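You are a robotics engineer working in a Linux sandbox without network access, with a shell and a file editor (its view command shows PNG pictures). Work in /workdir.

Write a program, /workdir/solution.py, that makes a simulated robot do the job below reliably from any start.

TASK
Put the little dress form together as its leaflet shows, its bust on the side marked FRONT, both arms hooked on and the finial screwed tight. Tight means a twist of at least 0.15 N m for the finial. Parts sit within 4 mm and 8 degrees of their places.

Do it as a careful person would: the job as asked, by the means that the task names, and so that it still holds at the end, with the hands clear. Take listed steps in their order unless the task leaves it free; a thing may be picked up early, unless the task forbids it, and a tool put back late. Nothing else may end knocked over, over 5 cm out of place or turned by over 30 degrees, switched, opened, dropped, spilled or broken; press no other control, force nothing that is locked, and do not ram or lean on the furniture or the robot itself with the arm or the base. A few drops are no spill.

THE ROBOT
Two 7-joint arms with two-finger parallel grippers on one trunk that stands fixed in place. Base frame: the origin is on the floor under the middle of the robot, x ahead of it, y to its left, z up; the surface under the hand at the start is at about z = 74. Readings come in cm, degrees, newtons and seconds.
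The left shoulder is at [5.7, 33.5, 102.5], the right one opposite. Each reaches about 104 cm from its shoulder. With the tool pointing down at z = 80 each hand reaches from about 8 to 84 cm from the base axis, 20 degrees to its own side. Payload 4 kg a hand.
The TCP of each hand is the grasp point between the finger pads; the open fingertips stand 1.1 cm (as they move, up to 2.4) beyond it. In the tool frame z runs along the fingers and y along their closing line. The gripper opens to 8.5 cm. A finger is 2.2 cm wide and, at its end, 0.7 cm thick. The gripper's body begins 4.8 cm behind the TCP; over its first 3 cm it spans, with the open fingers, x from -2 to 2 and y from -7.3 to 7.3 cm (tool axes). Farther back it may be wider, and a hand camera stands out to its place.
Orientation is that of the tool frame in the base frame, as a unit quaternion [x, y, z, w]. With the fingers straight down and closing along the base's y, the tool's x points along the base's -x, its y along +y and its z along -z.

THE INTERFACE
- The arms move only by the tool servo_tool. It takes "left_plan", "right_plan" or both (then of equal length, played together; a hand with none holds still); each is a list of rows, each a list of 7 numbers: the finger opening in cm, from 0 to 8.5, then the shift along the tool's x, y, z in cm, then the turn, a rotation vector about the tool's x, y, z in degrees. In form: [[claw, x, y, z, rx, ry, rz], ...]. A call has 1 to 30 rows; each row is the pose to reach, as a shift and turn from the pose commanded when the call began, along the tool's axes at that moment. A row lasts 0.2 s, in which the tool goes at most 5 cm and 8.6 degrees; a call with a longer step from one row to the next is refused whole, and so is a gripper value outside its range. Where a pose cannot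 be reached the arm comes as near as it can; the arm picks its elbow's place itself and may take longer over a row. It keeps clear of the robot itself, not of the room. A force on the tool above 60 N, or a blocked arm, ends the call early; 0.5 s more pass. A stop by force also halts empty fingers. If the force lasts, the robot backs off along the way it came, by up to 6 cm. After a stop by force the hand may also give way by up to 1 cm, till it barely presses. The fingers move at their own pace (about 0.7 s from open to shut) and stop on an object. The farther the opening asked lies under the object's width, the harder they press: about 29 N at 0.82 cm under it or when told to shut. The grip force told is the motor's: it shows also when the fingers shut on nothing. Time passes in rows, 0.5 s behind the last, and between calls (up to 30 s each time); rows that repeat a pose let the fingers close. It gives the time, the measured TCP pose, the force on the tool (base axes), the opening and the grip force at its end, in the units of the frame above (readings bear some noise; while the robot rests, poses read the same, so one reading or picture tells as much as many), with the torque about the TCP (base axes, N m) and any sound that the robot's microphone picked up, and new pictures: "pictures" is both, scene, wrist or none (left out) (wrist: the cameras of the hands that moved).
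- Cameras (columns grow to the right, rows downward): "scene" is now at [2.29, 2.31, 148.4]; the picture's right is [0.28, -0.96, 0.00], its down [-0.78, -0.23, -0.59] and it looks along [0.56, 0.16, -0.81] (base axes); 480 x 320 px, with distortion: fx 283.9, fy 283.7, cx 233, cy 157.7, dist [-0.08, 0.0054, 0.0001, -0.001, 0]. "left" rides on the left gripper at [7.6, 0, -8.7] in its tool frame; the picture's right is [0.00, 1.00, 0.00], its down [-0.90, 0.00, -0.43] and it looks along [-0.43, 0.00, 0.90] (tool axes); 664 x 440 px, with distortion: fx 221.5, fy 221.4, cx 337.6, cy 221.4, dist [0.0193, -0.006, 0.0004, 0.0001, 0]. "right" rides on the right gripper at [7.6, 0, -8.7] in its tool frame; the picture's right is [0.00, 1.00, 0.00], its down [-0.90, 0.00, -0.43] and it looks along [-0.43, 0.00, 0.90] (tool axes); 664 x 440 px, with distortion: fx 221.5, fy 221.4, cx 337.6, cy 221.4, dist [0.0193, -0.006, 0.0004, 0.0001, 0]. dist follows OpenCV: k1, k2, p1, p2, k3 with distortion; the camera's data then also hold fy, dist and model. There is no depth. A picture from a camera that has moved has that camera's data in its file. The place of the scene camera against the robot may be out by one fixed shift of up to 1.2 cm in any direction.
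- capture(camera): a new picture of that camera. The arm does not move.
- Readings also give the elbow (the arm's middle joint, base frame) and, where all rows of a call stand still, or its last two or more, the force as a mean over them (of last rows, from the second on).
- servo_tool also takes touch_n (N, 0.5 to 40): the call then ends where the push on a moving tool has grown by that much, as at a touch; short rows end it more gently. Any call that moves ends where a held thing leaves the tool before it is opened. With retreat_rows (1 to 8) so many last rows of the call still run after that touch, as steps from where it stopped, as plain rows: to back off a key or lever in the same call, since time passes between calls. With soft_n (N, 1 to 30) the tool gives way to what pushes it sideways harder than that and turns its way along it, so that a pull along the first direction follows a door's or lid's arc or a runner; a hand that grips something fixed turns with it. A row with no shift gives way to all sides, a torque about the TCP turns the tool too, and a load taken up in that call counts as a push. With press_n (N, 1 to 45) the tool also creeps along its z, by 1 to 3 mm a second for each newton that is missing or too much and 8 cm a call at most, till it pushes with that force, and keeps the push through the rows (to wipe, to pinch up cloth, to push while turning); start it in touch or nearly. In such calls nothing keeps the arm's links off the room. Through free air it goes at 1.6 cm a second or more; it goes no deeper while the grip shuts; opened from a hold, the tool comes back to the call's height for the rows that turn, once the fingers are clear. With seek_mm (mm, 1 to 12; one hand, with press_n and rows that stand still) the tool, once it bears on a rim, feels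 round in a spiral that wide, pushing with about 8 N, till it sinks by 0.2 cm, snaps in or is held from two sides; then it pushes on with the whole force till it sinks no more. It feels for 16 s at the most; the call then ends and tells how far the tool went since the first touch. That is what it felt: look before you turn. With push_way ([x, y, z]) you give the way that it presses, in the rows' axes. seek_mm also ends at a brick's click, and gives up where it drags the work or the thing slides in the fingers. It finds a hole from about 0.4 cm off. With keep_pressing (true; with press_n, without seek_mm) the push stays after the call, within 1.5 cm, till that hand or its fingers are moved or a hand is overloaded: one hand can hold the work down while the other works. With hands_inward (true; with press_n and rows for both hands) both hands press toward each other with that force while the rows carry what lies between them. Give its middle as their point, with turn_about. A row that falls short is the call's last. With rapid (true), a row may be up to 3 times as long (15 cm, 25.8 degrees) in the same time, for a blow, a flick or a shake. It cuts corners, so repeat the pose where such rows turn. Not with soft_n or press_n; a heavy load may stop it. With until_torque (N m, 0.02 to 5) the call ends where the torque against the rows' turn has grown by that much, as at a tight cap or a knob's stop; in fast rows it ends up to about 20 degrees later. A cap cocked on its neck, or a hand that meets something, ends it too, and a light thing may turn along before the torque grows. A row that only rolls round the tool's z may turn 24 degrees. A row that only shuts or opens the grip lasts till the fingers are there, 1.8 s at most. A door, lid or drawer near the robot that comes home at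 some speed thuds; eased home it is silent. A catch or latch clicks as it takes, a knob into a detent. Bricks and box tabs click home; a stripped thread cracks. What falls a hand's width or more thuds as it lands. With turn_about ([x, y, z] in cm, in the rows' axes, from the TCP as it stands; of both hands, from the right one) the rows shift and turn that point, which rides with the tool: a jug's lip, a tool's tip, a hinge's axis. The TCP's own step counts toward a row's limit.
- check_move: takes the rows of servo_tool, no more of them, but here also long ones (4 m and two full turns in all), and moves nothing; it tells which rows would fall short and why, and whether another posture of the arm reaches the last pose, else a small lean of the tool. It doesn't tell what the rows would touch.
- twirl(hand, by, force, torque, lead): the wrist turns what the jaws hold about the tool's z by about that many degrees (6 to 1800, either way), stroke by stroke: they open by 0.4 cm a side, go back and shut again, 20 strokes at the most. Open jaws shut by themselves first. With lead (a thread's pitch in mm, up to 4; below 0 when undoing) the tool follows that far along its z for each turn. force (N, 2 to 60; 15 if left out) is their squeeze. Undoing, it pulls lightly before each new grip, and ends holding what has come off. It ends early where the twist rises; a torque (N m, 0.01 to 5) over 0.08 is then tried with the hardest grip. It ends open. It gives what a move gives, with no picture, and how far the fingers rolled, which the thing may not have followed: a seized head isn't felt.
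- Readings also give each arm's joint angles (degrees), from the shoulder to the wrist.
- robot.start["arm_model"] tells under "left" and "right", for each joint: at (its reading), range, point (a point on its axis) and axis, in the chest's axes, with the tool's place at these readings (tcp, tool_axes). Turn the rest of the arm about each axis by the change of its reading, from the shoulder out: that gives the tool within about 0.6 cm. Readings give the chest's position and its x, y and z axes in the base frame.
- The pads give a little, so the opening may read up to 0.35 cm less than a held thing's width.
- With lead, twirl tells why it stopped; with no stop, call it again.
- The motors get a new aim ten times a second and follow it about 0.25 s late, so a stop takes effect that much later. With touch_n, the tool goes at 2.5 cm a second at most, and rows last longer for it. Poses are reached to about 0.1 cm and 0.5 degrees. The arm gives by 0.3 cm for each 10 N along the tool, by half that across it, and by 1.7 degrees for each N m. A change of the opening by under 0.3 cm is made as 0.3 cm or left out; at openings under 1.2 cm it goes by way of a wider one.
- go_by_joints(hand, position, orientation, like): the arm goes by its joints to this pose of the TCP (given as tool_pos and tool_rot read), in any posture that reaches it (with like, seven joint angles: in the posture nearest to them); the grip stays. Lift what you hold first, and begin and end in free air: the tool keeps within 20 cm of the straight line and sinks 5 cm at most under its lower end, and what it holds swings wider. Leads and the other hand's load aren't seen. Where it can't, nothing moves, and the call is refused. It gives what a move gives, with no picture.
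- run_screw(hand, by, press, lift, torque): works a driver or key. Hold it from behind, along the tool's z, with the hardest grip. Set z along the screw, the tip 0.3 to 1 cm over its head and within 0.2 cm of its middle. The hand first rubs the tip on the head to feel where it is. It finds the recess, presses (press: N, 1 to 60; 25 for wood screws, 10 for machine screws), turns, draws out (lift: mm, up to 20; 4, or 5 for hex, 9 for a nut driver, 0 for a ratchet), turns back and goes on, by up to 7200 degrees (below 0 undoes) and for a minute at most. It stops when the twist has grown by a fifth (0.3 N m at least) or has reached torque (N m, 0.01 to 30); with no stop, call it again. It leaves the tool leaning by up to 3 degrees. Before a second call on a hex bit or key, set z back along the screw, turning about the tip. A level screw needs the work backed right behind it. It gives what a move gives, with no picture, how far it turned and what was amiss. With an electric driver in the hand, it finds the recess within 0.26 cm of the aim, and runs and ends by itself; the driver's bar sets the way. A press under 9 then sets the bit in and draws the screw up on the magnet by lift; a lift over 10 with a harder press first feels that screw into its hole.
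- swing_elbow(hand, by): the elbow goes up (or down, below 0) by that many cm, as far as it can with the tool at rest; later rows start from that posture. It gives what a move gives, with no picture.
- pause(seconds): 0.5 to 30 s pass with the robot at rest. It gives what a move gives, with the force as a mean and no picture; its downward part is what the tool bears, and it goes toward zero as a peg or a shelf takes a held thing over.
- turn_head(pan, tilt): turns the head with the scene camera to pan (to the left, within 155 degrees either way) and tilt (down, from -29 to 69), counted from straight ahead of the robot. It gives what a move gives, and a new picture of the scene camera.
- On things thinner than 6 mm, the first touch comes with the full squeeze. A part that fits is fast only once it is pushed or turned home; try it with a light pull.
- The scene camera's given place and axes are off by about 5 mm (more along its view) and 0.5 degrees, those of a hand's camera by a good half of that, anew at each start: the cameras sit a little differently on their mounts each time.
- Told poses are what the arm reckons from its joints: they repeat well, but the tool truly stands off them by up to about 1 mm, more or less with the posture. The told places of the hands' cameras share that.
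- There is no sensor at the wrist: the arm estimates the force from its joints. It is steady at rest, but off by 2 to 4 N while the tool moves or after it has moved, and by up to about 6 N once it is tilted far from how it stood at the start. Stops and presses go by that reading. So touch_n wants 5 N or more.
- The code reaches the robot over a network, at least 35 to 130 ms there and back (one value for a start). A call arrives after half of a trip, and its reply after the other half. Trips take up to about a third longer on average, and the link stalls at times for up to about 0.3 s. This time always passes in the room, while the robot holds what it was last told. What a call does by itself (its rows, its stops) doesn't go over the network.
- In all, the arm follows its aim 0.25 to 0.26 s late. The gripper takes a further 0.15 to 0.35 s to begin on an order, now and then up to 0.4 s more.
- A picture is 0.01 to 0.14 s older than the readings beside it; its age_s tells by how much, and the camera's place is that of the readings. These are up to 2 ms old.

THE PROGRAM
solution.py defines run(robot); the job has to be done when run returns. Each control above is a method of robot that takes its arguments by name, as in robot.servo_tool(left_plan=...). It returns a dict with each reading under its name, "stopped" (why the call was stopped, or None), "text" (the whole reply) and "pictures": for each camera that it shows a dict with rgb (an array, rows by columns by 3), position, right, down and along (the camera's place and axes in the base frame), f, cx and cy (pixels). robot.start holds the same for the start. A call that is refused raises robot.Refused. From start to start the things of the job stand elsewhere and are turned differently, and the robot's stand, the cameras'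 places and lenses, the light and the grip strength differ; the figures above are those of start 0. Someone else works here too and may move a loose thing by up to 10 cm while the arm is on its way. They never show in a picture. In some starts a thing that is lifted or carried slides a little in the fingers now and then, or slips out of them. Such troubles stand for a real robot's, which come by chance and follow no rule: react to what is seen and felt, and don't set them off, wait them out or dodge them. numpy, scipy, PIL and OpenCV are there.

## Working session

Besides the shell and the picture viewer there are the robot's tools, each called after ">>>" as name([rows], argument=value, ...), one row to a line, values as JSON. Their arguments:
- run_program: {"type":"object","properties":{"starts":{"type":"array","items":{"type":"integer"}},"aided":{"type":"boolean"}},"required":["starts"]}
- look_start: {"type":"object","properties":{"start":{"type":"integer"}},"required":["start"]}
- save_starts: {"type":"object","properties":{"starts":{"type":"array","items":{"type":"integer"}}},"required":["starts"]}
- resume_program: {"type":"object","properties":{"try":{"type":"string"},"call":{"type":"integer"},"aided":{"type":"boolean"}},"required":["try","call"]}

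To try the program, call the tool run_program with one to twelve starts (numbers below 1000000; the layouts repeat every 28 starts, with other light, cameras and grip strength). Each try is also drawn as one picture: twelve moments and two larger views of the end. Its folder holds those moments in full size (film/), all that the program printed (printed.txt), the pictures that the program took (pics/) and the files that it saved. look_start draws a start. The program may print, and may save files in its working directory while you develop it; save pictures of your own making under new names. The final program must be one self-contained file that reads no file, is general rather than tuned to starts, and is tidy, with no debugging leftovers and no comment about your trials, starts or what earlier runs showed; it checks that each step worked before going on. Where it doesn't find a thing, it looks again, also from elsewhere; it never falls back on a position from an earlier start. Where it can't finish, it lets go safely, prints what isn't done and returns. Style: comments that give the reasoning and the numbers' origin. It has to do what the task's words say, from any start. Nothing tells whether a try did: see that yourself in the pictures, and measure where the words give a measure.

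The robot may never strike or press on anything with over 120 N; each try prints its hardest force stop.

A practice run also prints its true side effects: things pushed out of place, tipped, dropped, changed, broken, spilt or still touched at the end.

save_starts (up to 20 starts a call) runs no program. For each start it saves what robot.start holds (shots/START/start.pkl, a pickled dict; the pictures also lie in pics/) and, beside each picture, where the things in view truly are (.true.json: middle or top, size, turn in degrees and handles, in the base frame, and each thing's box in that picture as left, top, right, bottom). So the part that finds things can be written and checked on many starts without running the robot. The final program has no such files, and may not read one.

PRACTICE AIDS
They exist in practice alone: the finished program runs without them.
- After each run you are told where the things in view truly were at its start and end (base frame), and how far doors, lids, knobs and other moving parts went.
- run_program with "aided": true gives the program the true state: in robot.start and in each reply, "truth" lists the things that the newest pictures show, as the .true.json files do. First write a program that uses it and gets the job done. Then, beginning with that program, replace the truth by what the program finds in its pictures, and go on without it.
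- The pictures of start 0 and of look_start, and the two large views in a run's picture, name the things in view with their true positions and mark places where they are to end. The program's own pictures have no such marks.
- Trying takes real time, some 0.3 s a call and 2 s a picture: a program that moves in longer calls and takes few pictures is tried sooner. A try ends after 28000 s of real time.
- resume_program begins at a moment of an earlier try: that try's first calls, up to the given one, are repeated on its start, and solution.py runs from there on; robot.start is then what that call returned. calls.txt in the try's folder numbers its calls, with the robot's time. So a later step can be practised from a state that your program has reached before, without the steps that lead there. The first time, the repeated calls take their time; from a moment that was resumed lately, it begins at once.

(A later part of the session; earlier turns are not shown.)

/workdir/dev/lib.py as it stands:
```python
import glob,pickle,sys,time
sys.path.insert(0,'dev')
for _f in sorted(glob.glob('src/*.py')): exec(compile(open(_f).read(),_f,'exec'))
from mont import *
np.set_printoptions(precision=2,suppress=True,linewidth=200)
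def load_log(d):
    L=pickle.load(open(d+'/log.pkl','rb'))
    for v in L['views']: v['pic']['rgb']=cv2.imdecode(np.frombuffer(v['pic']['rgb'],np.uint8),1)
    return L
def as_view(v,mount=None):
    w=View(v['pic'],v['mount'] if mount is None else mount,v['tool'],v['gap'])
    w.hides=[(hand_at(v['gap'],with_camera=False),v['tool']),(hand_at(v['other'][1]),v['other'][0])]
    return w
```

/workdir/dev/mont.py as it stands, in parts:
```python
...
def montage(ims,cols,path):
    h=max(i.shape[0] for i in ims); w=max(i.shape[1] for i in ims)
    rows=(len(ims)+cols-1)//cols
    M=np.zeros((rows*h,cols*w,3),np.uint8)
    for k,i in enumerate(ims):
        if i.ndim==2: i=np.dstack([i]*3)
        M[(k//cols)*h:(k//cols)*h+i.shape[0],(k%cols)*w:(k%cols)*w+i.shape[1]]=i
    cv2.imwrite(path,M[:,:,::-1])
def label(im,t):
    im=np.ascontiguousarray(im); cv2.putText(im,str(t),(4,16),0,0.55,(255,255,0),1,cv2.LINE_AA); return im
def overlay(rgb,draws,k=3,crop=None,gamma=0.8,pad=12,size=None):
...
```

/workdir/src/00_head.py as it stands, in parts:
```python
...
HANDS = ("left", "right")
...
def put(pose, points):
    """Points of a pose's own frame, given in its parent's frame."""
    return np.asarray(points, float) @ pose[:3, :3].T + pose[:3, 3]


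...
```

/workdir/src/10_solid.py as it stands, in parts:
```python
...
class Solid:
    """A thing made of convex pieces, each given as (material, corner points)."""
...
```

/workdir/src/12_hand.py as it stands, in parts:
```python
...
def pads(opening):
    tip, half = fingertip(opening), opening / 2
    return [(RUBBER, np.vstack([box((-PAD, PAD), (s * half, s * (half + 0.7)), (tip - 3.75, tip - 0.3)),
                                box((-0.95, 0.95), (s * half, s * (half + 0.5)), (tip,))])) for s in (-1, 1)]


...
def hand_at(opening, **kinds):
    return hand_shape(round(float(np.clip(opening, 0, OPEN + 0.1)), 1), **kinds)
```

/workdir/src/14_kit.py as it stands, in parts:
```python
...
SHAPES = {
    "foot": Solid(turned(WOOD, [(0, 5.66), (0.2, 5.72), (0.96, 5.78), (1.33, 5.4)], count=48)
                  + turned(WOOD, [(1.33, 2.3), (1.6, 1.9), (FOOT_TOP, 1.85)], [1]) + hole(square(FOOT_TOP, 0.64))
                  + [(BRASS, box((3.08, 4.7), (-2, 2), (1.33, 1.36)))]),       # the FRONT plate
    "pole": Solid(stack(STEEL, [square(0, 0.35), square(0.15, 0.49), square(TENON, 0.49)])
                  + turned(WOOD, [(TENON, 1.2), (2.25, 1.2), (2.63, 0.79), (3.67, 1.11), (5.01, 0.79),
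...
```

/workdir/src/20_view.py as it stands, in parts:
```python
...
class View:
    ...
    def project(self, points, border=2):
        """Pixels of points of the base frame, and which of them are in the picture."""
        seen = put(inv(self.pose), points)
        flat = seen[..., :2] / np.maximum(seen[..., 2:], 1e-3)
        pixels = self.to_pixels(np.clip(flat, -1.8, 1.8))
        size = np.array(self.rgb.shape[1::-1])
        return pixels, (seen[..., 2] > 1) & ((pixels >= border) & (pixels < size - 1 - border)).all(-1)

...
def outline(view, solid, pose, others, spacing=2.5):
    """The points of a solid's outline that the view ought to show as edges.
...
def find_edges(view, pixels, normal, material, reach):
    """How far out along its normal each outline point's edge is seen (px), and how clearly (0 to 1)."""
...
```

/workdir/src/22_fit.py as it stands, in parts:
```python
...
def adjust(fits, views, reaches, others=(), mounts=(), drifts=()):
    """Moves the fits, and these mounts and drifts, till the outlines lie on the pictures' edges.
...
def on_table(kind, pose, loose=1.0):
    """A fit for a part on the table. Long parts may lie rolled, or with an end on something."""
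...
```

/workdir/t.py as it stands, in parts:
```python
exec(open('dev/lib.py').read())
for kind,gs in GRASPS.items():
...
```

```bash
        fellow, ahead = self.other(hand), hand.chain.follow(joints, [poses[0], *poses])
        ahead = joints[None] if ahead is None else ahead
        if not fellow.load:
            theirs = skins(fellow.solids())
            if min(self.link_clearance(hand, ahead, theirs, fellow.joints),
                   self.hand_clearance(poses, OPEN, theirs)[0]) < 2.9:
                self.park(fellow)
        self.travel(hand, joints)
''','''    def go_to(self, hand, *poses, fellow=None):
        """Takes the tool to the first pose, in a posture that suits the others too.

        The other arm makes way, unless it has to stay in the posture `fellow`.
        """
        joints = self.posture_for(hand, poses, self.obstacles(), fellow)
        if joints is None:
            raise Trouble(f"the {hand.name} arm has no posture for its next move")
        other, ahead = self.other(hand), hand.chain.follow(joints, [poses[0], *poses])
        ahead = joints[None] if ahead is None else ahead
        if fellow is None and not other.load:
            theirs = skins(other.solids())
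            if min(self.link_clearance(hand, ahead, theirs, other.joints),
                   self.hand_clearance(poses, OPEN, theirs)[0]) < 2.9:
                self.park(other)
        self.travel(hand, joints)
''')
E
cat > dev/hooks.py <<'E'
# ---- development hooks (not part of the final program)
import pickle, time, os, traceback
np.set_printoptions(precision=2,suppress=True,linewidth=200)
TRUE={'square pole':'pole','hip section':'hip','waist section':'waist','bust section':'bust','padded arm':'arm','neck cap':'cap','finial':'finial','dress form foot':'foot'}
LOG=dict(views=[],fits=[],states={}); TRUTH={}
def note_truth(r):
    T={}
    for t in r.get('truth') or []:
        if t['name'] in TRUE: T.setdefault(TRUE[t['name']],[]).append(t)
    TRUTH.update(T)
def versus(kind,pose):
    if pose is None: return 'LOST'
    m=put(pose,SHAPES[kind].middle); s=f'{m} tilt {angle(pose[:3,2],UP):.1f} yaw {heading(pose[:3,0]):.1f}'
    if kind in TRUTH:
        t=min(TRUTH[kind],key=lambda t:np.linalg.norm(m-t['centre'])); s+=f" | err {m-t['centre']} true yaw {t['yaw']} tilt {t['tilt']}"
    return s
_call=Rig.call; NCALL=[0]; T0=time.process_time()
def call(self,control,**a):
    r=_call(self,control,**a); NCALL[0]+=1; note_truth(r); self.time=r.get('time_s',getattr(self,'time',0)); self.last=r
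    if r.get('stopped'): print(f'  [{NCALL[0]}] {control} stopped:',r['stopped'][:110],{h.name:h.force for h in self.hands.values()})
    for k in r:
        if 'sound' in k or 'heard' in k: print(f'  [{NCALL[0]}] {k}:',r[k])
    return r
Rig.call=call
_view_of=Rig.view_of
def view_of(self,hand,picture):
    v=_view_of(self,hand,picture); v.id=len(LOG['views'])
    LOG['views'].append(dict(pic=dict(picture),hand=hand.name,tool=hand.tool,gap=hand.gap,mount=hand.mount.copy(),call=NCALL[0],truth=dict(TRUTH),
        loads=[(h.load.kind,h.tool@h.held) for h in self.hands.values() if h.load],other=(self.other(hand).tool,self.other(hand).gap),known={t.name:t.pose for t in self.things.values()}))
    return v
Rig.view_of=view_of
def note(self,what,thing,*d):
    if isinstance(d[0],Fit):
        f=d[0]; LOG['fits'].append(dict(what=what,name=thing.name,kind=thing.kind,pose=f.pose,view=len(LOG['views'])-1,support=f.support))
        if what!='recheck' or f.support<0.6 or f.slack[0]>0.2:
            print(f'  [{NCALL[0]}|v{len(LOG["views"])-1}] {what} {thing.name}: sup {f.support:.2f}/{f.seen} ch {f.change}',versus(thing.kind,f.pose))
    else: print(f'  [{NCALL[0]}] {what} {thing.name}:',*[np.round(x,2) if not isinstance(x,str) else x for x in d])
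Watch.note=note
def show(x):
    if isinstance(x,(Hand,Thing)): return x.name
    if isinstance(x,Grasp): return f'G(w{x.width} c{x.cost:.1f} {x.final})'
    if isinstance(x,Seat): return f'Seat({x.host.name} {heading(x.offset[:3,0]):.0f})'
    if isinstance(x,np.ndarray) and x.shape==(4,4): return f'<{x[:3,3].round(1)} head {heading(x[:3,2]):.0f} tilt {angle(x[:3,2],-UP):.0f} cam {"up" if x[2,0]>0 else "down"}>'
    return str(x)[:30]
def traced(cls,name):
    f=getattr(cls,name)
    def g(self,*a,**k):
        print(f'[{NCALL[0]} t={getattr(self,"time",0):.0f} cpu={time.process_time()-T0:.0f}] {name}',*[show(x) for x in (a[:2] if name=='go_to' else a)])
        return f(self,*a,**k)
    setattr(cls,name,g)
for _n in ('pick','put_down','hand_over','insert','find_lost','park','go_to'): traced(Fitter,_n)
def state_of(w):
    return dict(things={n:(t.pose,t.fitted) for n,t in w.things.items()},room=dict(w.room.__dict__),call=NCALL[0],
        hands={n:dict(mount=h.mount.copy(),aim=h.aim,opening=h.opening,load=h.load and h.load.name,held=h.held,width=h.width,final=h.final,joints=h.joints,tool=h.tool,gap=h.gap) for n,h in w.hands.items()})
def restore(cls,robot,start,S):
    real=getattr(robot,'start',None)
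    class Fake: pass
    f=Fake(); f.start=start; w=cls(f); w.robot=robot; w.start0=start
    for n,(p,fit) in S['things'].items(): w.things[n].pose=p; w.things[n].fitted=fit
    w.room=Room.__new__(Room); w.room.__dict__.update(S['room'])
    for n,d in S['hands'].items():
        h=w.hands[n]; h.__dict__.update(d); h.load=d['load'] and w.things[d['load']]
    NCALL[0]=S['call']; return w
_advance=Fitter.advance
def advance(self,thing):
    LOG['states'][NCALL[0]]=state_of(self); print(f'== state {NCALL[0]}: {thing.name}')
    return _advance(self,thing)
Fitter.advance=advance
def dump(w=None):
    if w is not None and w.room: LOG['states'][NCALL[0]]=state_of(w); print('== end state',NCALL[0])
    for v in LOG['views']:
        if not isinstance(v['pic']['rgb'],bytes): v['pic']['rgb']=cv2.imencode('.png',v['pic']['rgb'])[1].tobytes()
    pickle.dump(LOG,open('log.pkl','wb'))
def begin(cls,robot,resume=None):
    if resume:
        L=pickle.load(open(f'/workdir/runs/{resume[0]}/log.pkl','rb')); LOG['start']=L['start']
        return restore(cls,robot,L['start'],L['states'][resume[1]])
    LOG['start']=dict(robot.start); note_truth(robot.start); w=cls(robot); w.survey()
    for th in w.things.values(): print(th.name,versus(th.kind,th.pose))
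    print({h.name:h.mount for h in w.hands.values()},'back',w.room.back,'left',w.room.left,len(w.room.clutter))
    return w
E
cat > dev/t_main.py <<'E'
def run(robot):
    w=None
    try:
        w=begin(Fitter,robot,RESUME)
        for name in ORDER[:UPTO]:
            for k in range(5):
                if w.things[name].fitted: break
                w.advance(w.things[name])
    except Exception: traceback.print_exc(file=__import__('sys').stdout)
    finally: dump(w)
E
cat > mk.sh <<'E'
#!/bin/bash
# mk.sh test-file "RESUME=None;UPTO=8"
cd /workdir; (cat src/*.py dev/hooks.py; echo "$2"; cat dev/$1) > solution.py; python3 -c "import ast;ast.parse(open('solution.py').read())"
E
chmod +x mk.sh; ./mk.sh t_main.py "RESUME=None;UPTO=2"; head -5 runs/010_start12/calls.txt; tail -3 runs/010_start12/calls.txt
```

```text
1 5.2 s servo_tool
2 10.3 s go_by_joints
3 11.5 s servo_tool
4 11.7 s capture
5 16.9 s go_by_joints
28 52.9 s capture
29 55.1 s go_by_joints
30 56.9 s go_by_joints
```

>>> run_program(starts=[12], aided=true)

```text
start 12: the program ran to its end; ended at 215 s after 91 calls; force stops 0; side effects: none; picture: runs/011_start12/film.png
truly, at the start (base frame, cm): square pole middle [43.4, 15.4, 75.3], turned -52.0 degrees; hip section middle [76.0, 12.6, 76.3], turned -81.0 degrees; waist section middle [74.6, -0.9, 75.3], turned -77.0 degrees; bust section middle [47.8, -1.1, 78.0], turned 110.0 degrees; padded arm middle [51.0, -12.4, 74.7], turned -66.0 degrees; padded arm middle [66.1, -15.6, 74.7], turned -84.0 degrees; neck cap middle [60.9, 13.8, 74.5], turned -131.0 degrees; finial middle [65.0, -28.1, 75.4], turned 154.0 degrees; dress form foot middle [63.5, 0.0, 75.3], turned -90.0 degrees; pole holder middle [69.5, 25.0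, 75.1], turned -90.0 degrees; broken gear middle [59.5, -40.5, 74.6], turned -90.0 degrees; crank middle [66.5, -54.2, 81.7], turned -90.0 degrees
truly, at the end (base frame, cm): square pole middle [63.5, 0.0, 86.4], turned 90.0 degrees; hip section middle [73.1, 14.1, 76.3], turned -65.0 degrees; waist section middle [74.6, -0.9, 75.3], turned -77.0 degrees; bust section middle [47.8, -1.1, 78.0], turned 110.0 degrees; padded arm middle [51.0, -12.4, 74.7], turned -66.0 degrees; padded arm middle [66.1, -15.6, 74.7], turned -84.0 degrees; neck cap middle [60.9, 13.8, 74.5], turned -131.0 degrees; finial middle [65.0, -28.1, 75.4], turned 154.0 degrees; pole holder middle [69.5, 25.0, 75.1], turned -90.0 degrees; dress form foot middle [63.5, 0.0, 75.3], turned -90.0 degrees; dress form leaflet middle [92.4, 0.0, 87.3], turned -90.0 degrees; broken gear middle [59.5, -40.5, 74.6], turned -90.0 degrees; crank middle [66.5, -54.2, 81.7], turned -90.0 degrees
ed by as much as was asked; the commanded pose now  {'left': array([-0.6,  0.3,  4.1]), 'right': array([-1. ,  4.3,  1.8])}
  [69] lowered pole: 0.09 [-1.   4.3  1.8]
  [70] pressed pole: 87.6 [-3.   3.1 10.4]
  [75|v25] form foot: sup 0.76/589 ch [-0.03 -0.01 -0.01  0.01 -0.    0.31] [63.54 -0.2  75.25] tilt 0.3 yaw -179.7 | err [ 0.04 -0.2  -0.05] true yaw -90.0 tilt 0
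  [75|v25] host pole: sup 0.89/277 ch [-0.03  0.    0.02  0.02 -0.05 -0.22] [63.53 -0.21 86.32] tilt 0.2 yaw -179.9 | err [ 0.03 -0.21 -0.08] true yaw 90.0 tilt 0
== state 75: hip
[75 t=173 cpu=88] pick hip left G(w5.3 c0.7 False)
[76 t=178 cpu=88] go_to left <[76.  12.8 83.2] head -80 tilt 20 cam up>
  [81|v26] recheck hip: sup 0.86/127 ch [-0.11 -0.02  0.02 -0.    0.   -0.63] [75.96 12.6  76.2 ] tilt 0.0 yaw 8.9 | err [-0.04 -0.   -0.1 ] true yaw -81.0 tilt 0
  [87|v27] in hand hip: sup 0.69/165 ch [ 0.03  0.02 -0.15 -0.66 -0.97  0.2 ] [75.9  12.65 82.68] tilt 1.3 yaw 8.3 | err [0.   0.05 0.08] true yaw -81.0 tilt 0
  [87|v27] in hand hip: sup 0.71/165 ch [ 0.04  0.02 -0.18 -0.45 -1.28  0.45] [75.9  12.65 82.71] tilt 1.6 yaw 8.1 | err [0.   0.05 0.11] true yaw -81.0 tilt 0
== state 87: hip
[87 t=202 cpu=91] put_down left <[51. 21. 74.] head 0 tilt 180 cam down>
[87 t=202 cpu=91] go_to left <[50.9 20.9 83.3] head 62 tilt 21 cam up>
[87 t=202 cpu=91] park right
  [91] go_by_joints stopped: stopped (left hand): the held thing left the tool; the commanded pose is now the measured one {'left': array([-2.4, -0.5,  3.2]), 'right': array([-0.6,  1.3, -0.8])}
Traceback (most recent call last):
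  File "solution.py", line 1831, in run
    w.advance(w.things[name])
    ~~~~~~~~~^^^^^^^^^^^^^^^^
  File "solution.py", line 1808, in advance
    return _advance(self,thing)
  File "solution.py", line 1737, in advance
    self.put_down(hand, best[1])
    ~~~~~~~~~~~~~^^^^^^^^^^^^^^^
  File "solution.py", line 1790, in g
    return f(self,*a,**k)
  File "solution.py", line 1623, in put_down
    self.go_to(hand, over, at)
    ~~~~~~~~~~^^^^^^^^^^^^^^^^
  File "solution.py", line 1790, in g
    return f(self,*a,**k)
  File "solution.py", line 1175, in go_to
    self.travel(hand, joints)
    ~~~~~~~~~~~^^^^^^^^^^^^^^
  File "solution.py", line 1147, in travel
    self.check_load(hand)
    ~~~~~~~~~~~~~~~^^^^^^
  File "solution.py", line 1084, in check_load
    raise Slipped(f"the {lost.name} has slipped out of the {hand.name} hand")
<run_path>.Slipped: the hip has slipped out of the left hand
== end state 91
```

```bash
cd /workdir; cat runs/011_start12/printed.txt | head -90; ls runs/011_start12 runs/011_start12/film
```

```text
[1 t=4 cpu=3] go_to left <[ 50.  20. 102.] head 90 tilt 0 cam down>
[4 t=10 cpu=3] go_to left <[ 67.  27. 100.] head 0 tilt 25 cam up>
[7 t=17 cpu=3] go_to left <[66.  6. 98.] head 0 tilt 30 cam up>
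[10 t=21 cpu=3] go_to left <[52.  8. 96.] head 180 tilt 0 cam down>
[13 t=25 cpu=3] park left
[16 t=30 cpu=4] go_to right <[ 50. -20. 102.] head -90 tilt 0 cam down>
[19 t=36 cpu=4] go_to right <[ 67. -27. 100.] head 0 tilt 25 cam up>
[22 t=43 cpu=4] go_to right <[66. -6. 98.] head 0 tilt 30 cam up>
[25 t=47 cpu=4] go_to right <[52. -8. 96.] head -180 tilt 0 cam down>
[28 t=51 cpu=5] park right
foot [63.54 -0.04 75.24] tilt 0.0 yaw 180.0 | err [ 0.04 -0.04 -0.06] true yaw -90.0 tilt 0
bust [47.76 -1.15 77.85] tilt 0.0 yaw 19.7 | err [-0.04 -0.05 -0.15] true yaw 110.0 tilt 0
hip [76.07 12.61 76.18] tilt 0.0 yaw 9.5 | err [ 0.07  0.01 -0.12] true yaw -81.0 tilt 0
waist [74.69 -0.94 75.26] tilt 0.0 yaw 14.6 | err [ 0.09 -0.04 -0.04] true yaw -77.0 tilt 0
pole [43.38 15.41 75.2 ] tilt 95.1 yaw 37.4 | err [-0.02  0.01 -0.1 ] true yaw -52.0 tilt 95
arm 1 [ 66.12 -15.66  74.69] tilt 88.2 yaw -100.6 | err [ 0.02 -0.06 -0.01] true yaw -84.0 tilt 88
arm 2 [ 51.02 -12.54  74.73] tilt 88.1 yaw -82.0 | err [ 0.02 -0.14  0.03] true yaw -66.0 tilt 88
finial [ 65.11 -28.2   75.37] tilt 0.0 yaw 0.0 | err [ 0.11 -0.1  -0.03] true yaw 154.0 tilt 0
cap [60.91 13.83 74.37] tilt 0.0 yaw -0.0 | err [ 0.01  0.03 -0.13] true yaw -131.0 tilt 0
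{'left': array([ 0.17,  0.1 , -0.95,  0.21, -0.09,  0.23]), 'right': array([ 0.1 , -0.12,  0.08,  0.07, -0.01, -0.3 ])} back 83.5999999999998 left 59.60000000000193 5988
== state 30: pole
[30 t=55 cpu=74] pick pole right G(w1.0 c0.0 True)
[31 t=87 cpu=74] go_to right <[42.4 14.6 82.2] head 38 tilt 50 cam up>
  [36|v10] recheck pole: sup 0.89/187 ch [ 0.05  0.06  0.06 -0.    0.33 -0.11] [43.38 15.33 75.26] tilt 95.5 yaw 37.3 | err [-0.02 -0.07 -0.04] true yaw -52.0 tilt 95
  [42|v11] in hand pole: sup 0.83/180 ch [-0.01  0.   -0.09 -0.07  0.5   0.04] [43.3  15.29 80.95] tilt 95.9 yaw 40.3 | err [-0.1  -0.11 -0.05] true yaw -52.0 tilt 95
== state 42: pole
[42 t=110 cpu=75] insert right Seat(foot 180)
[42 t=110 cpu=75] go_to right <[62.1 -0.  91.7] head -0 tilt 46 cam down>
[46 t=129 cpu=79] go_to left <[61.5  7.6 80. ] head -75 tilt 50 cam down>
  [52|v13] form foot: sup 0.77/323 ch [ 0.02  0.18  0.01 -0.    0.    0.12] [63.52 -0.22 75.25] tilt 0.0 yaw -179.9 | err [ 0.02 -0.22 -0.05] true yaw -90.0 tilt 0
  [52|v13] in hand pole: sup 0.55/241 ch [ 0.13 -0.05  0.09  0.96 -1.17 -0.98] [63.54 -0.11 90.49] tilt 1.5 yaw -0.0 | err [ 0.04 -0.01 -0.01] true yaw 90.0 tilt 1
  [52|v13] in hand pole: sup 0.55/240 ch [ 0.17 -0.04  0.07  0.98 -1.46 -0.99] [63.49 -0.1  90.48] tilt 1.7 yaw -0.0 | err [-0.01 -0.   -0.02] true yaw 90.0 tilt 1
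  [52|v13] host foot: sup 0.75/324 ch [-0.    0.    0.01 -0.01  0.11 -0.  ] [63.52 -0.22 75.26] tilt 0.1 yaw -179.9 | err [ 0.02 -0.22 -0.04] true yaw -90.0 tilt 0
  [52|v13] load pole: sup 0.55/239 ch [ 0.13 -0.03  0.08  0.97 -1.06 -0.88] [63.53 -0.1  90.49] tilt 1.4 yaw -0.1 | err [ 0.03 -0.   -0.01] true yaw 90.0 tilt 1
  [52] miss pole: [-0.19  0.1  -1.54] [1.56 1.32]
  [55|v15] form foot: sup 0.71/364 ch [-0.02 -0.01  0.   -0.    0.    0.03] [63.53 -0.21 75.26] tilt 0.1 yaw -179.9 | err [ 0.03 -0.21 -0.04] true yaw -90.0 tilt 0
  [55|v15] in hand pole: sup 0.56/268 ch [ 0.01 -0.04 -0.02  0.39 -0.29 -0.39] [63.49 -0.22 89.  ] tilt 1.0 yaw 0.3 | err [-0.01 -0.02  0.  ] true yaw 90.0 tilt 1
  [55|v15] in hand pole: sup 0.58/288 ch [-0.   -0.1   0.02 -0.31  0.04 -0.08] [63.52 -0.28 88.98] tilt 0.3 yaw 0.6 | err [ 0.02 -0.08 -0.02] true yaw 90.0 tilt 1
  [55|v15] host foot: sup 0.71/365 ch [ 0.    0.    0.01 -0.01  0.05 -0.02] [63.53 -0.21 75.27] tilt 0.2 yaw -179.9 | err [ 0.03 -0.21 -0.03] true yaw -90.0 tilt 0
  [55|v15] load pole: sup 0.57/264 ch [ 0.01 -0.04 -0.04  0.39 -0.32 -0.42] [63.47 -0.22 89.02] tilt 1.0 yaw 0.3 | err [-0.03 -0.02  0.02] true yaw 90.0 tilt 1
  [55] miss pole: [-0.09  0.15 -0.05] [0.19 0.91]
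  [58|v17] form foot: sup 0.72/363 ch [ 0.04 -0.   -0.02 -0.    0.   -0.07] [63.49 -0.21 75.25] tilt 0.2 yaw -180.0 | err [-0.01 -0.21 -0.05] true yaw -90.0 tilt 0
  [58|v17] in hand pole: sup 0.58/264 ch [ 0.04  0.   -0.04 -0.13 -0.45 -0.08] [63.4  -0.23 88.96] tilt 0.7 yaw 0.3 | err [-0.1  -0.03  0.06] true yaw 90.0 tilt 1
  [58|v17] in hand pole: sup 0.57/269 ch [ 0.04 -0.04 -0.03 -0.66 -0.3   0.26] [63.41 -0.28 88.95] tilt 0.6 yaw 0.4 | err [-0.09 -0.08  0.05] true yaw 90.0 tilt 1
  [58|v17] host foot: sup 0.71/363 ch [-0.    0.   -0.   -0.02  0.02 -0.02] [63.49 -0.21 75.24] tilt 0.2 yaw -180.0 | err [-0.01 -0.21 -0.06] true yaw -90.0 tilt 0
  [58|v17] load pole: sup 0.58/264 ch [ 0.04  0.01 -0.04 -0.13 -0.3  -0.08] [63.4  -0.23 88.96] tilt 0.5 yaw 0.3 | err [-0.1  -0.03  0.06] true yaw 90.0 tilt 1
  [58] miss pole: [-0.02  0.06 -0.02] [0.07 0.47]
  [61|v19] form foot: sup 0.71/365 ch [-0.01 -0.01  0.   -0.    0.    0.11] [63.51 -0.2  75.25] tilt 0.2 yaw -179.9 | err [ 0.01 -0.2  -0.05] true yaw -90.0 tilt 0
  [61|v19] in hand pole: sup 0.68/283 ch [-0.02 -0.12  0.07 -1.55  0.26  0.84] [63.55 -0.35 88.87] tilt 2.0 yaw 0.3 | err [-0.05 -0.15 -0.03] true yaw 90.0 tilt 2
  [61|v19] in hand pole: sup 0.58/263 ch [-0.02  0.    0.   -0.07 -0.37 -0.14] [63.49 -0.24 88.93] tilt 0.3 yaw -0.0 | err [-0.11 -0.04  0.03] true yaw 90.0 tilt 2
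  [61|v19] host foot: sup 0.69/365 ch [ 0.    0.    0.   -0.01  0.04 -0.02] [63.5  -0.2  75.25] tilt 0.2 yaw -179.9 | err [ 0.   -0.2  -0.05] true yaw -90.0 tilt 0
  [61|v19] load pole: sup 0.71/286 ch [-0.02 -0.12  0.08 -1.54  0.52  0.86] [63.54 -0.35 88.87] tilt 2.0 yaw 0.3 | err [-0.06 -0.15 -0.03] true yaw 90.0 tilt 2
  [61] miss pole: [ 0.08 -0.24  0.07] [0.26 2.07]
  [64|v21] form foot: sup 0.73/366 ch [-0.02  0.   -0.    0.    0.   -0.01] [63.52 -0.2  75.25] tilt 0.2 yaw -179.9 | err [ 0.02 -0.2  -0.05] true yaw -90.0 tilt 0
  [64|v21] in hand pole: sup 0.67/281 ch [-0.   -0.02  0.05 -0.23  0.07 -0.04] [63.45 -0.21 88.98] tilt 0.4 yaw 0.5 | err [-0.05 -0.21 -0.02] true yaw 90.0 tilt 0
  [64|v21] in hand pole: sup 0.68/281 ch [-0.02 -0.02  0.07 -0.21  0.21 -0.02] [63.47 -0.21 88.97] tilt 0.3 yaw 0.5 | err [-0.03 -0.21 -0.03] true yaw 90.0 tilt 0
  [64|v21] host foot: sup 0.72/364 ch [ 0.    0.    0.    0.    0.   -0.02] [63.52 -0.2  75.25] tilt 0.2 yaw -179.9 | err [ 0.02 -0.2  -0.05] true yaw -90.0 tilt 0
  [64|v21] load pole: sup 0.70/283 ch [-0.01 -0.02  0.04 -0.21  0.23 -0.03] [63.44 -0.21 88.98] tilt 0.3 yaw 0.5 | err [-0.06 -0.21 -0.02] true yaw 90.0 tilt 0
  [64] miss pole: [ 0.01 -0.01 -0.04] [0.04 0.43]
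  [65] servo_tool stopped: stopped in row 15 (right hand): the force on the tool changed by as much as was asked; the commanded pose now  {'left': array([-0.6,  0.3,  4.1]), 'right': array([ 0.3,  2.3, -0.6])}
  [65] lowered pole: 1.44 [ 0.3  2.3 -0.6]
  [68|v23] form foot: sup 0.72/365 ch [ 0.  0. -0. -0.  0.  0.] [63.52 -0.21 75.25] tilt 0.2 yaw -179.9 | err [ 0.02 -0.21 -0.05] true yaw -90.0 tilt 0
  [68|v23] in hand pole: sup 0.70/282 ch [-0.   -0.    0.   -0.06 -0.05 -0.  ] [63.46 -0.23 89.03] tilt 0.3 yaw 0.5 | err [-0.04 -0.13  0.03] true yaw 90.0 tilt 0
  [68|v23] in hand pole: sup 0.69/282 ch [-0.   -0.    0.   -0.07 -0.03 -0.01] [63.46 -0.23 89.02] tilt 0.3 yaw 0.6 | err [-0.04 -0.13  0.02] true yaw 90.0 tilt 0
  [68|v23] host foot: sup 0.70/364 ch [ 0.    0.    0.   -0.01  0.04 -0.03] [63.51 -0.21 75.25] tilt 0.3 yaw -180.0 | err [ 0.01 -0.21 -0.05] true yaw -90.0 tilt 0
  [68|v23] load pole: sup 0.72/286 ch [-0.01 -0.   -0.01 -0.05  0.11 -0.01] [63.45 -0.23 89.04] tilt 0.2 yaw 0.5 | err [-0.05 -0.13  0.04] true yaw 90.0 tilt 0
  [68] miss pole: [ 0.02  0.01 -0.09] [0.09 0.51]
  [69] servo_tool stopped: stopped in row 30 (right hand): the force on the tool changed by as much as was asked; the commanded pose now  {'left': array([-0.6,  0.3,  4.1]), 'right': array([-1. ,  4.3,  1.8])}
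  [69] lowered pole: 0.09 [-1.   4.3  1.8]
  [70] pressed pole: 87.6 [-3.   3.1 10.4]
  [75|v25] form foot: sup 0.76/589 ch [-0.03 -0.01 -0.01  0.01 -0.    0.31] [63.54 -0.2  75.25] tilt 0.3 yaw -179.7 | err [ 0.04 -0.2  -0.05] true yaw -90.0 tilt 0
  [75|v25] host pole: sup 0.89/277 ch [-0.03  0.    0.02  0.02 -0.05 -0.22] [63.53 -0.21 86.32] tilt 0.2 yaw -179.9 | err [ 0.03 -0.21 -0.08] true yaw 90.0 tilt 0
== state 75: hip
[75 t=173 cpu=88] pick hip left G(w5.3 c0.7 False)
[76 t=178 cpu=88] go_to left <[76.  12.8 83.2] head -80 tilt 20 cam up>
  [81|v26] recheck hip: sup 0.86/127 ch [-0.11 -0.02  0.02 -0.    0.   -0.63] [75.96 12.6  76.2 ] tilt 0.0 yaw 8.9 | err [-0.04 -0.   -0.1 ] true yaw -81.0 tilt 0
  [87|v27] in hand hip: sup 0.69/165 ch [ 0.03  0.02 -0.15 -0.66 -0.97  0.2 ] [75.9  12.65 82.68] tilt 1.3 yaw 8.3 | err [0.   0.05 0.08] true yaw -81.0 tilt 0
  [87|v27] in hand hip: sup 0.71/165 ch [ 0.04  0.02 -0.18 -0.45 -1.28  0.45] [75.9  12.65 82.71] tilt 1.6 yaw 8.1 | err [0.   0.05 0.11] true yaw -81.0 tilt 0
== state 87: hip
[87 t=202 cpu=91] put_down left <[51. 21. 74.] head 0 tilt 180 cam down>
[87 t=202 cpu=91] go_to left <[50.9 20.9 83.3] head 62 tilt 21 cam up>
[87 t=202 cpu=91] park right
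  [91] go_by_joints stopped: stopped (left hand): the held thing left the tool; the commanded pose is now the measured one {'left': array([-2.4, -0.5,  3.2]), 'right': array([-0.6,  1.3, -0.8])}
Traceback (most recent call last):
  File "solution.py", line 1831, in run
    w.advance(w.things[name])
    ~~~~~~~~~^^^^^^^^^^^^^^^^
  File "solution.py", line 1808, in advance
    return _advance(self,thing)
  File "solution.py", line 1737, in advance
runs/011_start12:
calls.txt
film
film.png
log.pkl
pics
printed.txt
solution.py

runs/011_start12/film:
00_0s.png
01_16s.png
02_27s.png
03_42s.png
04_53s.png
05_94s.png
06_119s.png
07_136s.png
08_154s.png
09_171s.png
10_193s.png
11_215s.png
```

View /workdir/runs/011_start12/film.png

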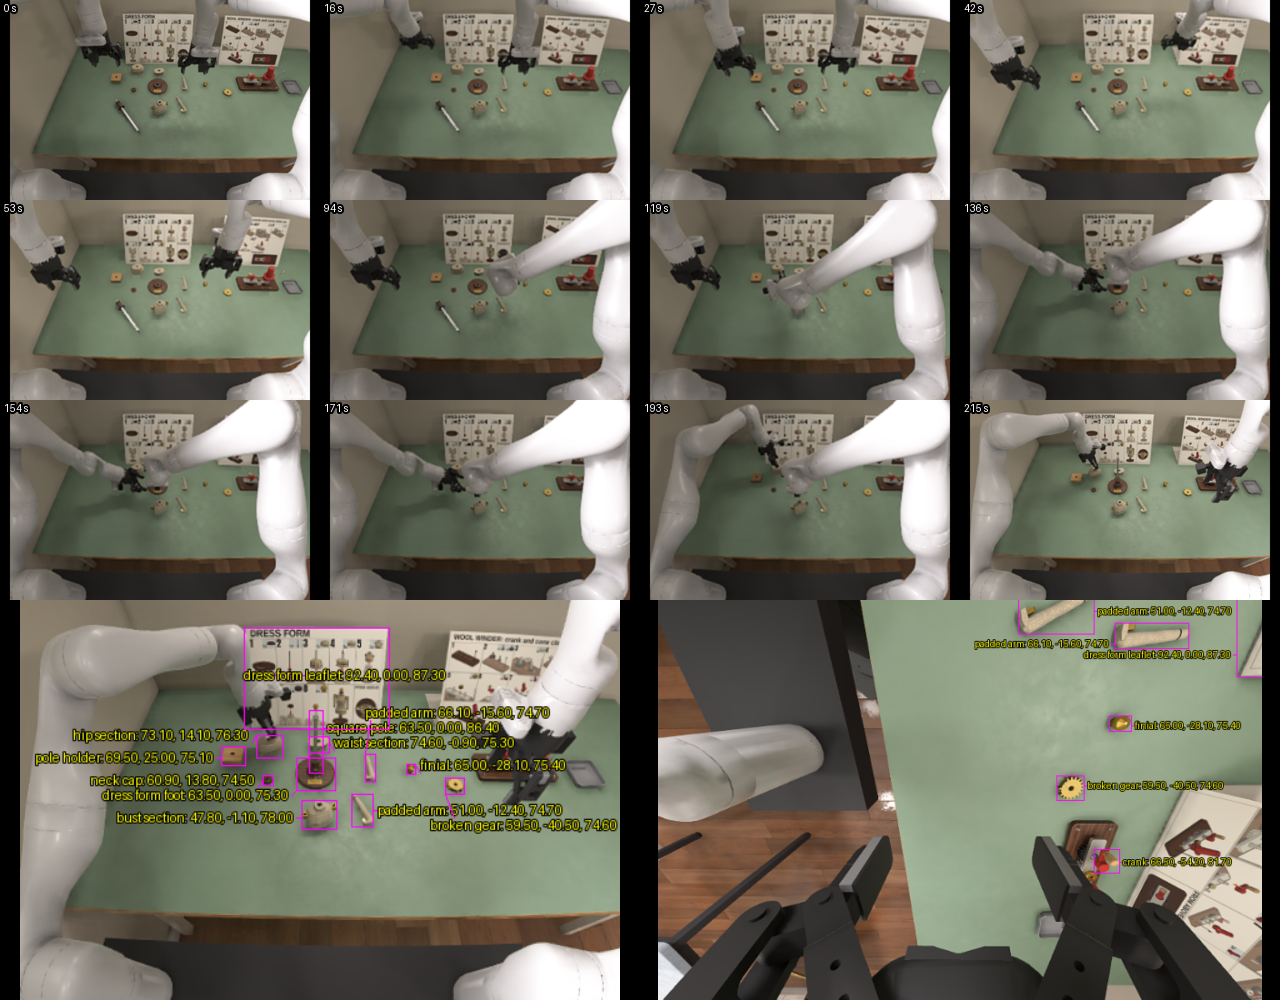

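```bash
cd /workdir && cat > dev/see.py <<'E'
"""see.py RUN view-ids... : pictures with the outlines of what the program believed just after"""
exec(open('dev/lib.py').read())
d=glob.glob('runs/'+sys.argv[1]+'*')[0]; L=load_log(d); ims=[]
zoom=[a for a in sys.argv[2:] if a.startswith('z')]; raw='raw' in sys.argv
for a in sys.argv[2:]:
    if not a.isdigit(): continue
    i=int(a); v=L['views'][i]; w=as_view(v)
    S={n:(SHAPES[n.split()[0]],p) for n,p in v['known'].items() if p is not None}
    for k,p in v['loads']: S['load']=(SHAPES[k],p)
    for f in L['fits']:
        if f['view'] in (i,i+1) and f['what'] in('load','host','recheck','in hand') and (f['view']==i or f['what']!='recheck'): S['load' if f['what'] in('load','in hand') else f['name']]=(SHAPES[f['kind']],f['pose'])
    draws=[]
    for n,(s,p) in S.items():
        o=outline(w,s,p,[x for m,x in S.items() if m!=n],spacing=4)
        if len(o) and not raw:
            px=w.project(put(p,o[:,:3]))[0]; m,c=find_edges(w,px,o[:,3:5],o[:,5],3); draws.append((px,px+m[:,None]*o[:,3:5],c))
    crop=tuple(map(int,zoom[0][1:].split(','))) if zoom else (0,0,664,440)
    im=overlay(w.rgb,draws,crop=crop,size=(900,620) if len(sys.argv)<8 else (664,440))
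    if v['tool'][2,0]>0: im=im[::-1,::-1]
    ims.append(label(im,f"{i} {v['hand']} call {v['call']}"))
montage(ims,2 if len(ims)<5 else 3,'pics/see.png')
E
python3 dev/see.py 011 14 15 26 27; grep -n "stopped" runs/011_start12/calls.txt | head; sed -n 75,95p runs/011_start12/calls.txt
```

```text
75 173.7 s capture
76 177.8 s servo_tool
77 182.8 s go_by_joints
78 186.4 s go_by_joints
79 188.4 s go_by_joints
80 189.6 s servo_tool
81 189.8 s capture
82 191.8 s servo_tool
83 193.2 s servo_tool
84 197.4 s servo_tool
85 199.4 s servo_tool
86 201.9 s servo_tool
87 202.0 s capture
88 206.2 s go_by_joints
89 208.8 s go_by_joints
90 211.5 s go_by_joints
91 214.8 s go_by_joints
```

View /workdir/pics/see.png

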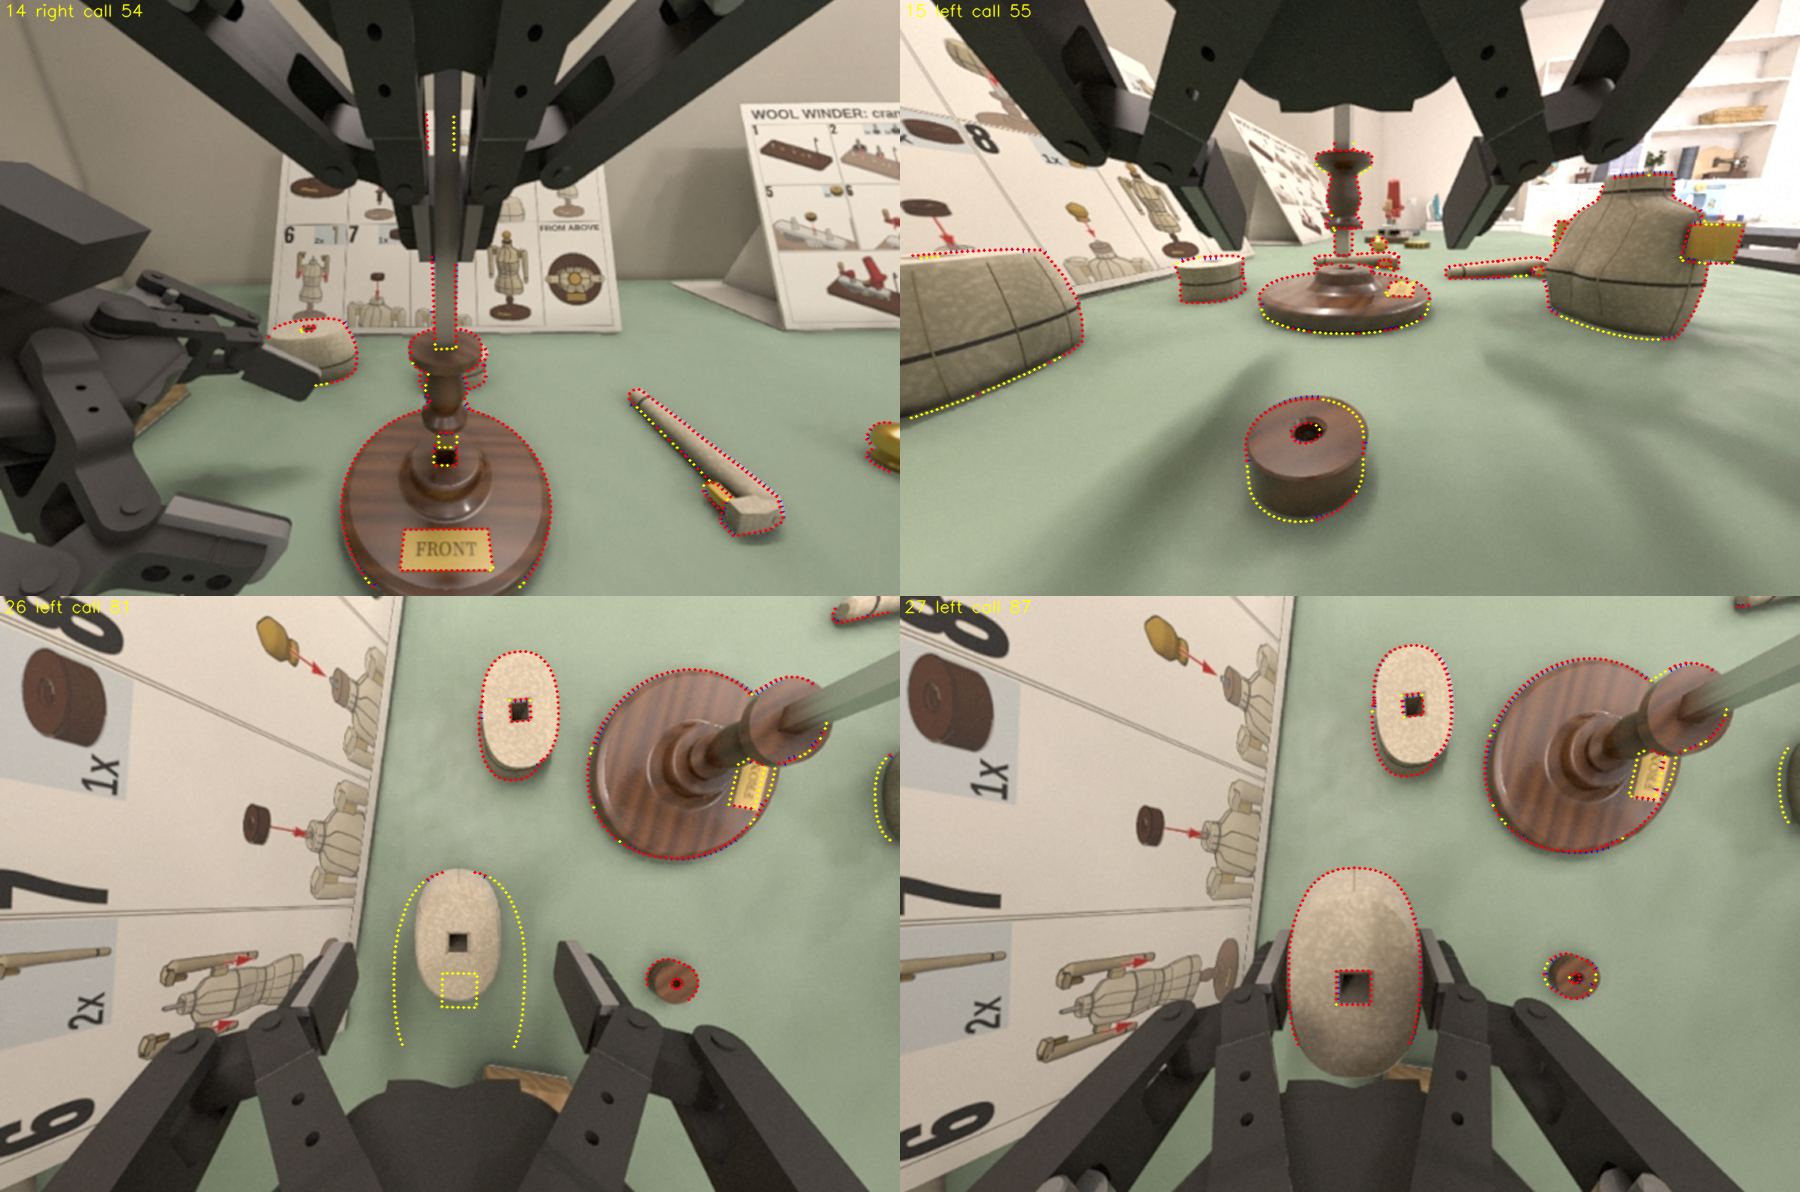

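```bash
cd /workdir && cat > t.py <<'E'
exec(open('dev/lib.py').read())
L=load_log('runs/011_start12')
V=L['views']
for hand in HANDS:
    # pads only, on single views
    for i,v in enumerate(V):
        if v['hand']==hand and v['gap']>8.3 and i<20:
            m=v['mount'].copy() if i>1 else np.zeros(6); w=as_view(v,m)
            m0=L['views'][-1]['mount'] if False else None
            adjust([],[w],(12,8,5,3,2),mounts=[m]); print(hand,i,m, v['gap'])
# all-view BA with the foot etc. free
mounts={h:[v['mount'] for v in V if v['hand']==h][-1].copy() for h in HANDS}
print(mounts)
views=[as_view(v,mounts[v['hand']]) for v in V[:11]]+[as_view(v,mounts[v['hand']]) for v in V[12:16]]
K=V[10]['known']; names=[n for n in K if n not in('pole',)]
fits=[on_table(n.split()[0],K[n]) for n in names]
for f in fits: f.slack[2]=.2
adjust(fits,views,(4,3,2,2),mounts=list(mounts.values()))
print(mounts)
for n,f in zip(names,fits): print(n,put(f.pose,f.solid.middle),f.support)
ims=[]
for i in (2,6,7,9):
    v=V[i]; w=as_view(v,mounts[v['hand']]); w.hides=[(hand_at(w.opening, with_pads=False, with_camera=False), w.tool)]
    o=outline(w,Solid(pads(w.opening)),w.tool,[],3); px=w.project(put(w.tool,o[:,:3]))[0]; m,c=find_edges(w,px,o[:,3:5],o[:,5],3)
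    ims.append(overlay(w.rgb,[(px,px+m[:,None]*o[:,3:5],c)],k=6,pad=20,gamma=.55)[::-1,::-1])
montage(ims,1,'pics/see.png')
E
python3 t.py
```

```text
left 0 [ 0.11  0.06 -0.88 -0.02  0.03  0.01] 8.53
left 2 [ 0.07  0.06 -0.87 -0.03  0.04  0.01] 8.53
left 3 [ 0.11  0.   -0.87 -0.02  0.04 -0.01] 8.53
left 4 [ 0.12  0.03 -0.9  -0.03  0.06  0.02] 8.53
left 5 [ 0.09  0.05 -0.87 -0.03  0.05  0.02] 8.53
left 13 [ 0.12  0.11 -0.79 -0.04  0.05  0.01] 8.53
left 15 [ 0.11  0.11 -0.8  -0.04  0.05  0.02] 8.53
left 17 [ 0.12  0.1  -0.8  -0.04  0.06  0.02] 8.53
left 19 [ 0.12  0.1  -0.8  -0.03  0.06  0.02] 8.53
right 1 [ 0.32 -0.04  0.1   0.01  0.04 -0.13] 8.53
right 6 [ 0.21 -0.17  0.07  0.07  0.   -0.09] 8.53
right 7 [ 0.09 -0.05  0.09  0.02 -0.05 -0.12] 8.53
right 8 [ 0.08 -0.03  0.04  0.   -0.01 -0.06] 8.53
right 9 [ 0.08 -0.03  0.08  0.01 -0.   -0.07] 8.53
right 10 [ 0.11 -0.12  0.11  0.03 -0.03 -0.12] 8.53
{'left': array([ 0.17,  0.1 , -0.95,  0.21, -0.09,  0.23]), 'right': array([ 0.1 , -0.12,  0.08,  0.07, -0.01, -0.3 ])}
{'left': array([ 0.15,  0.13, -0.93,  0.31, -0.01,  0.28]), 'right': array([ 0.13, -0.14,  0.15,  0.06, -0.01, -0.17])}
foot [63.56 -0.14 75.26] 0.793730122671513
bust [47.76 -1.15 77.98] 0.6865817825661117
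hip [76.11 12.55 76.25] 0.7375518672199171
waist [74.73 -1.03 75.23] 0.744413407821229
arm 1 [ 66.13 -15.69  74.7 ] 0.7833800186741363
arm 2 [ 51.04 -12.56  74.71] 0.7984962406015037
finial [ 65.09 -28.21  75.37] 0.8861209964412812
cap [60.86 13.79 74.49] 0.6888111888111889
```

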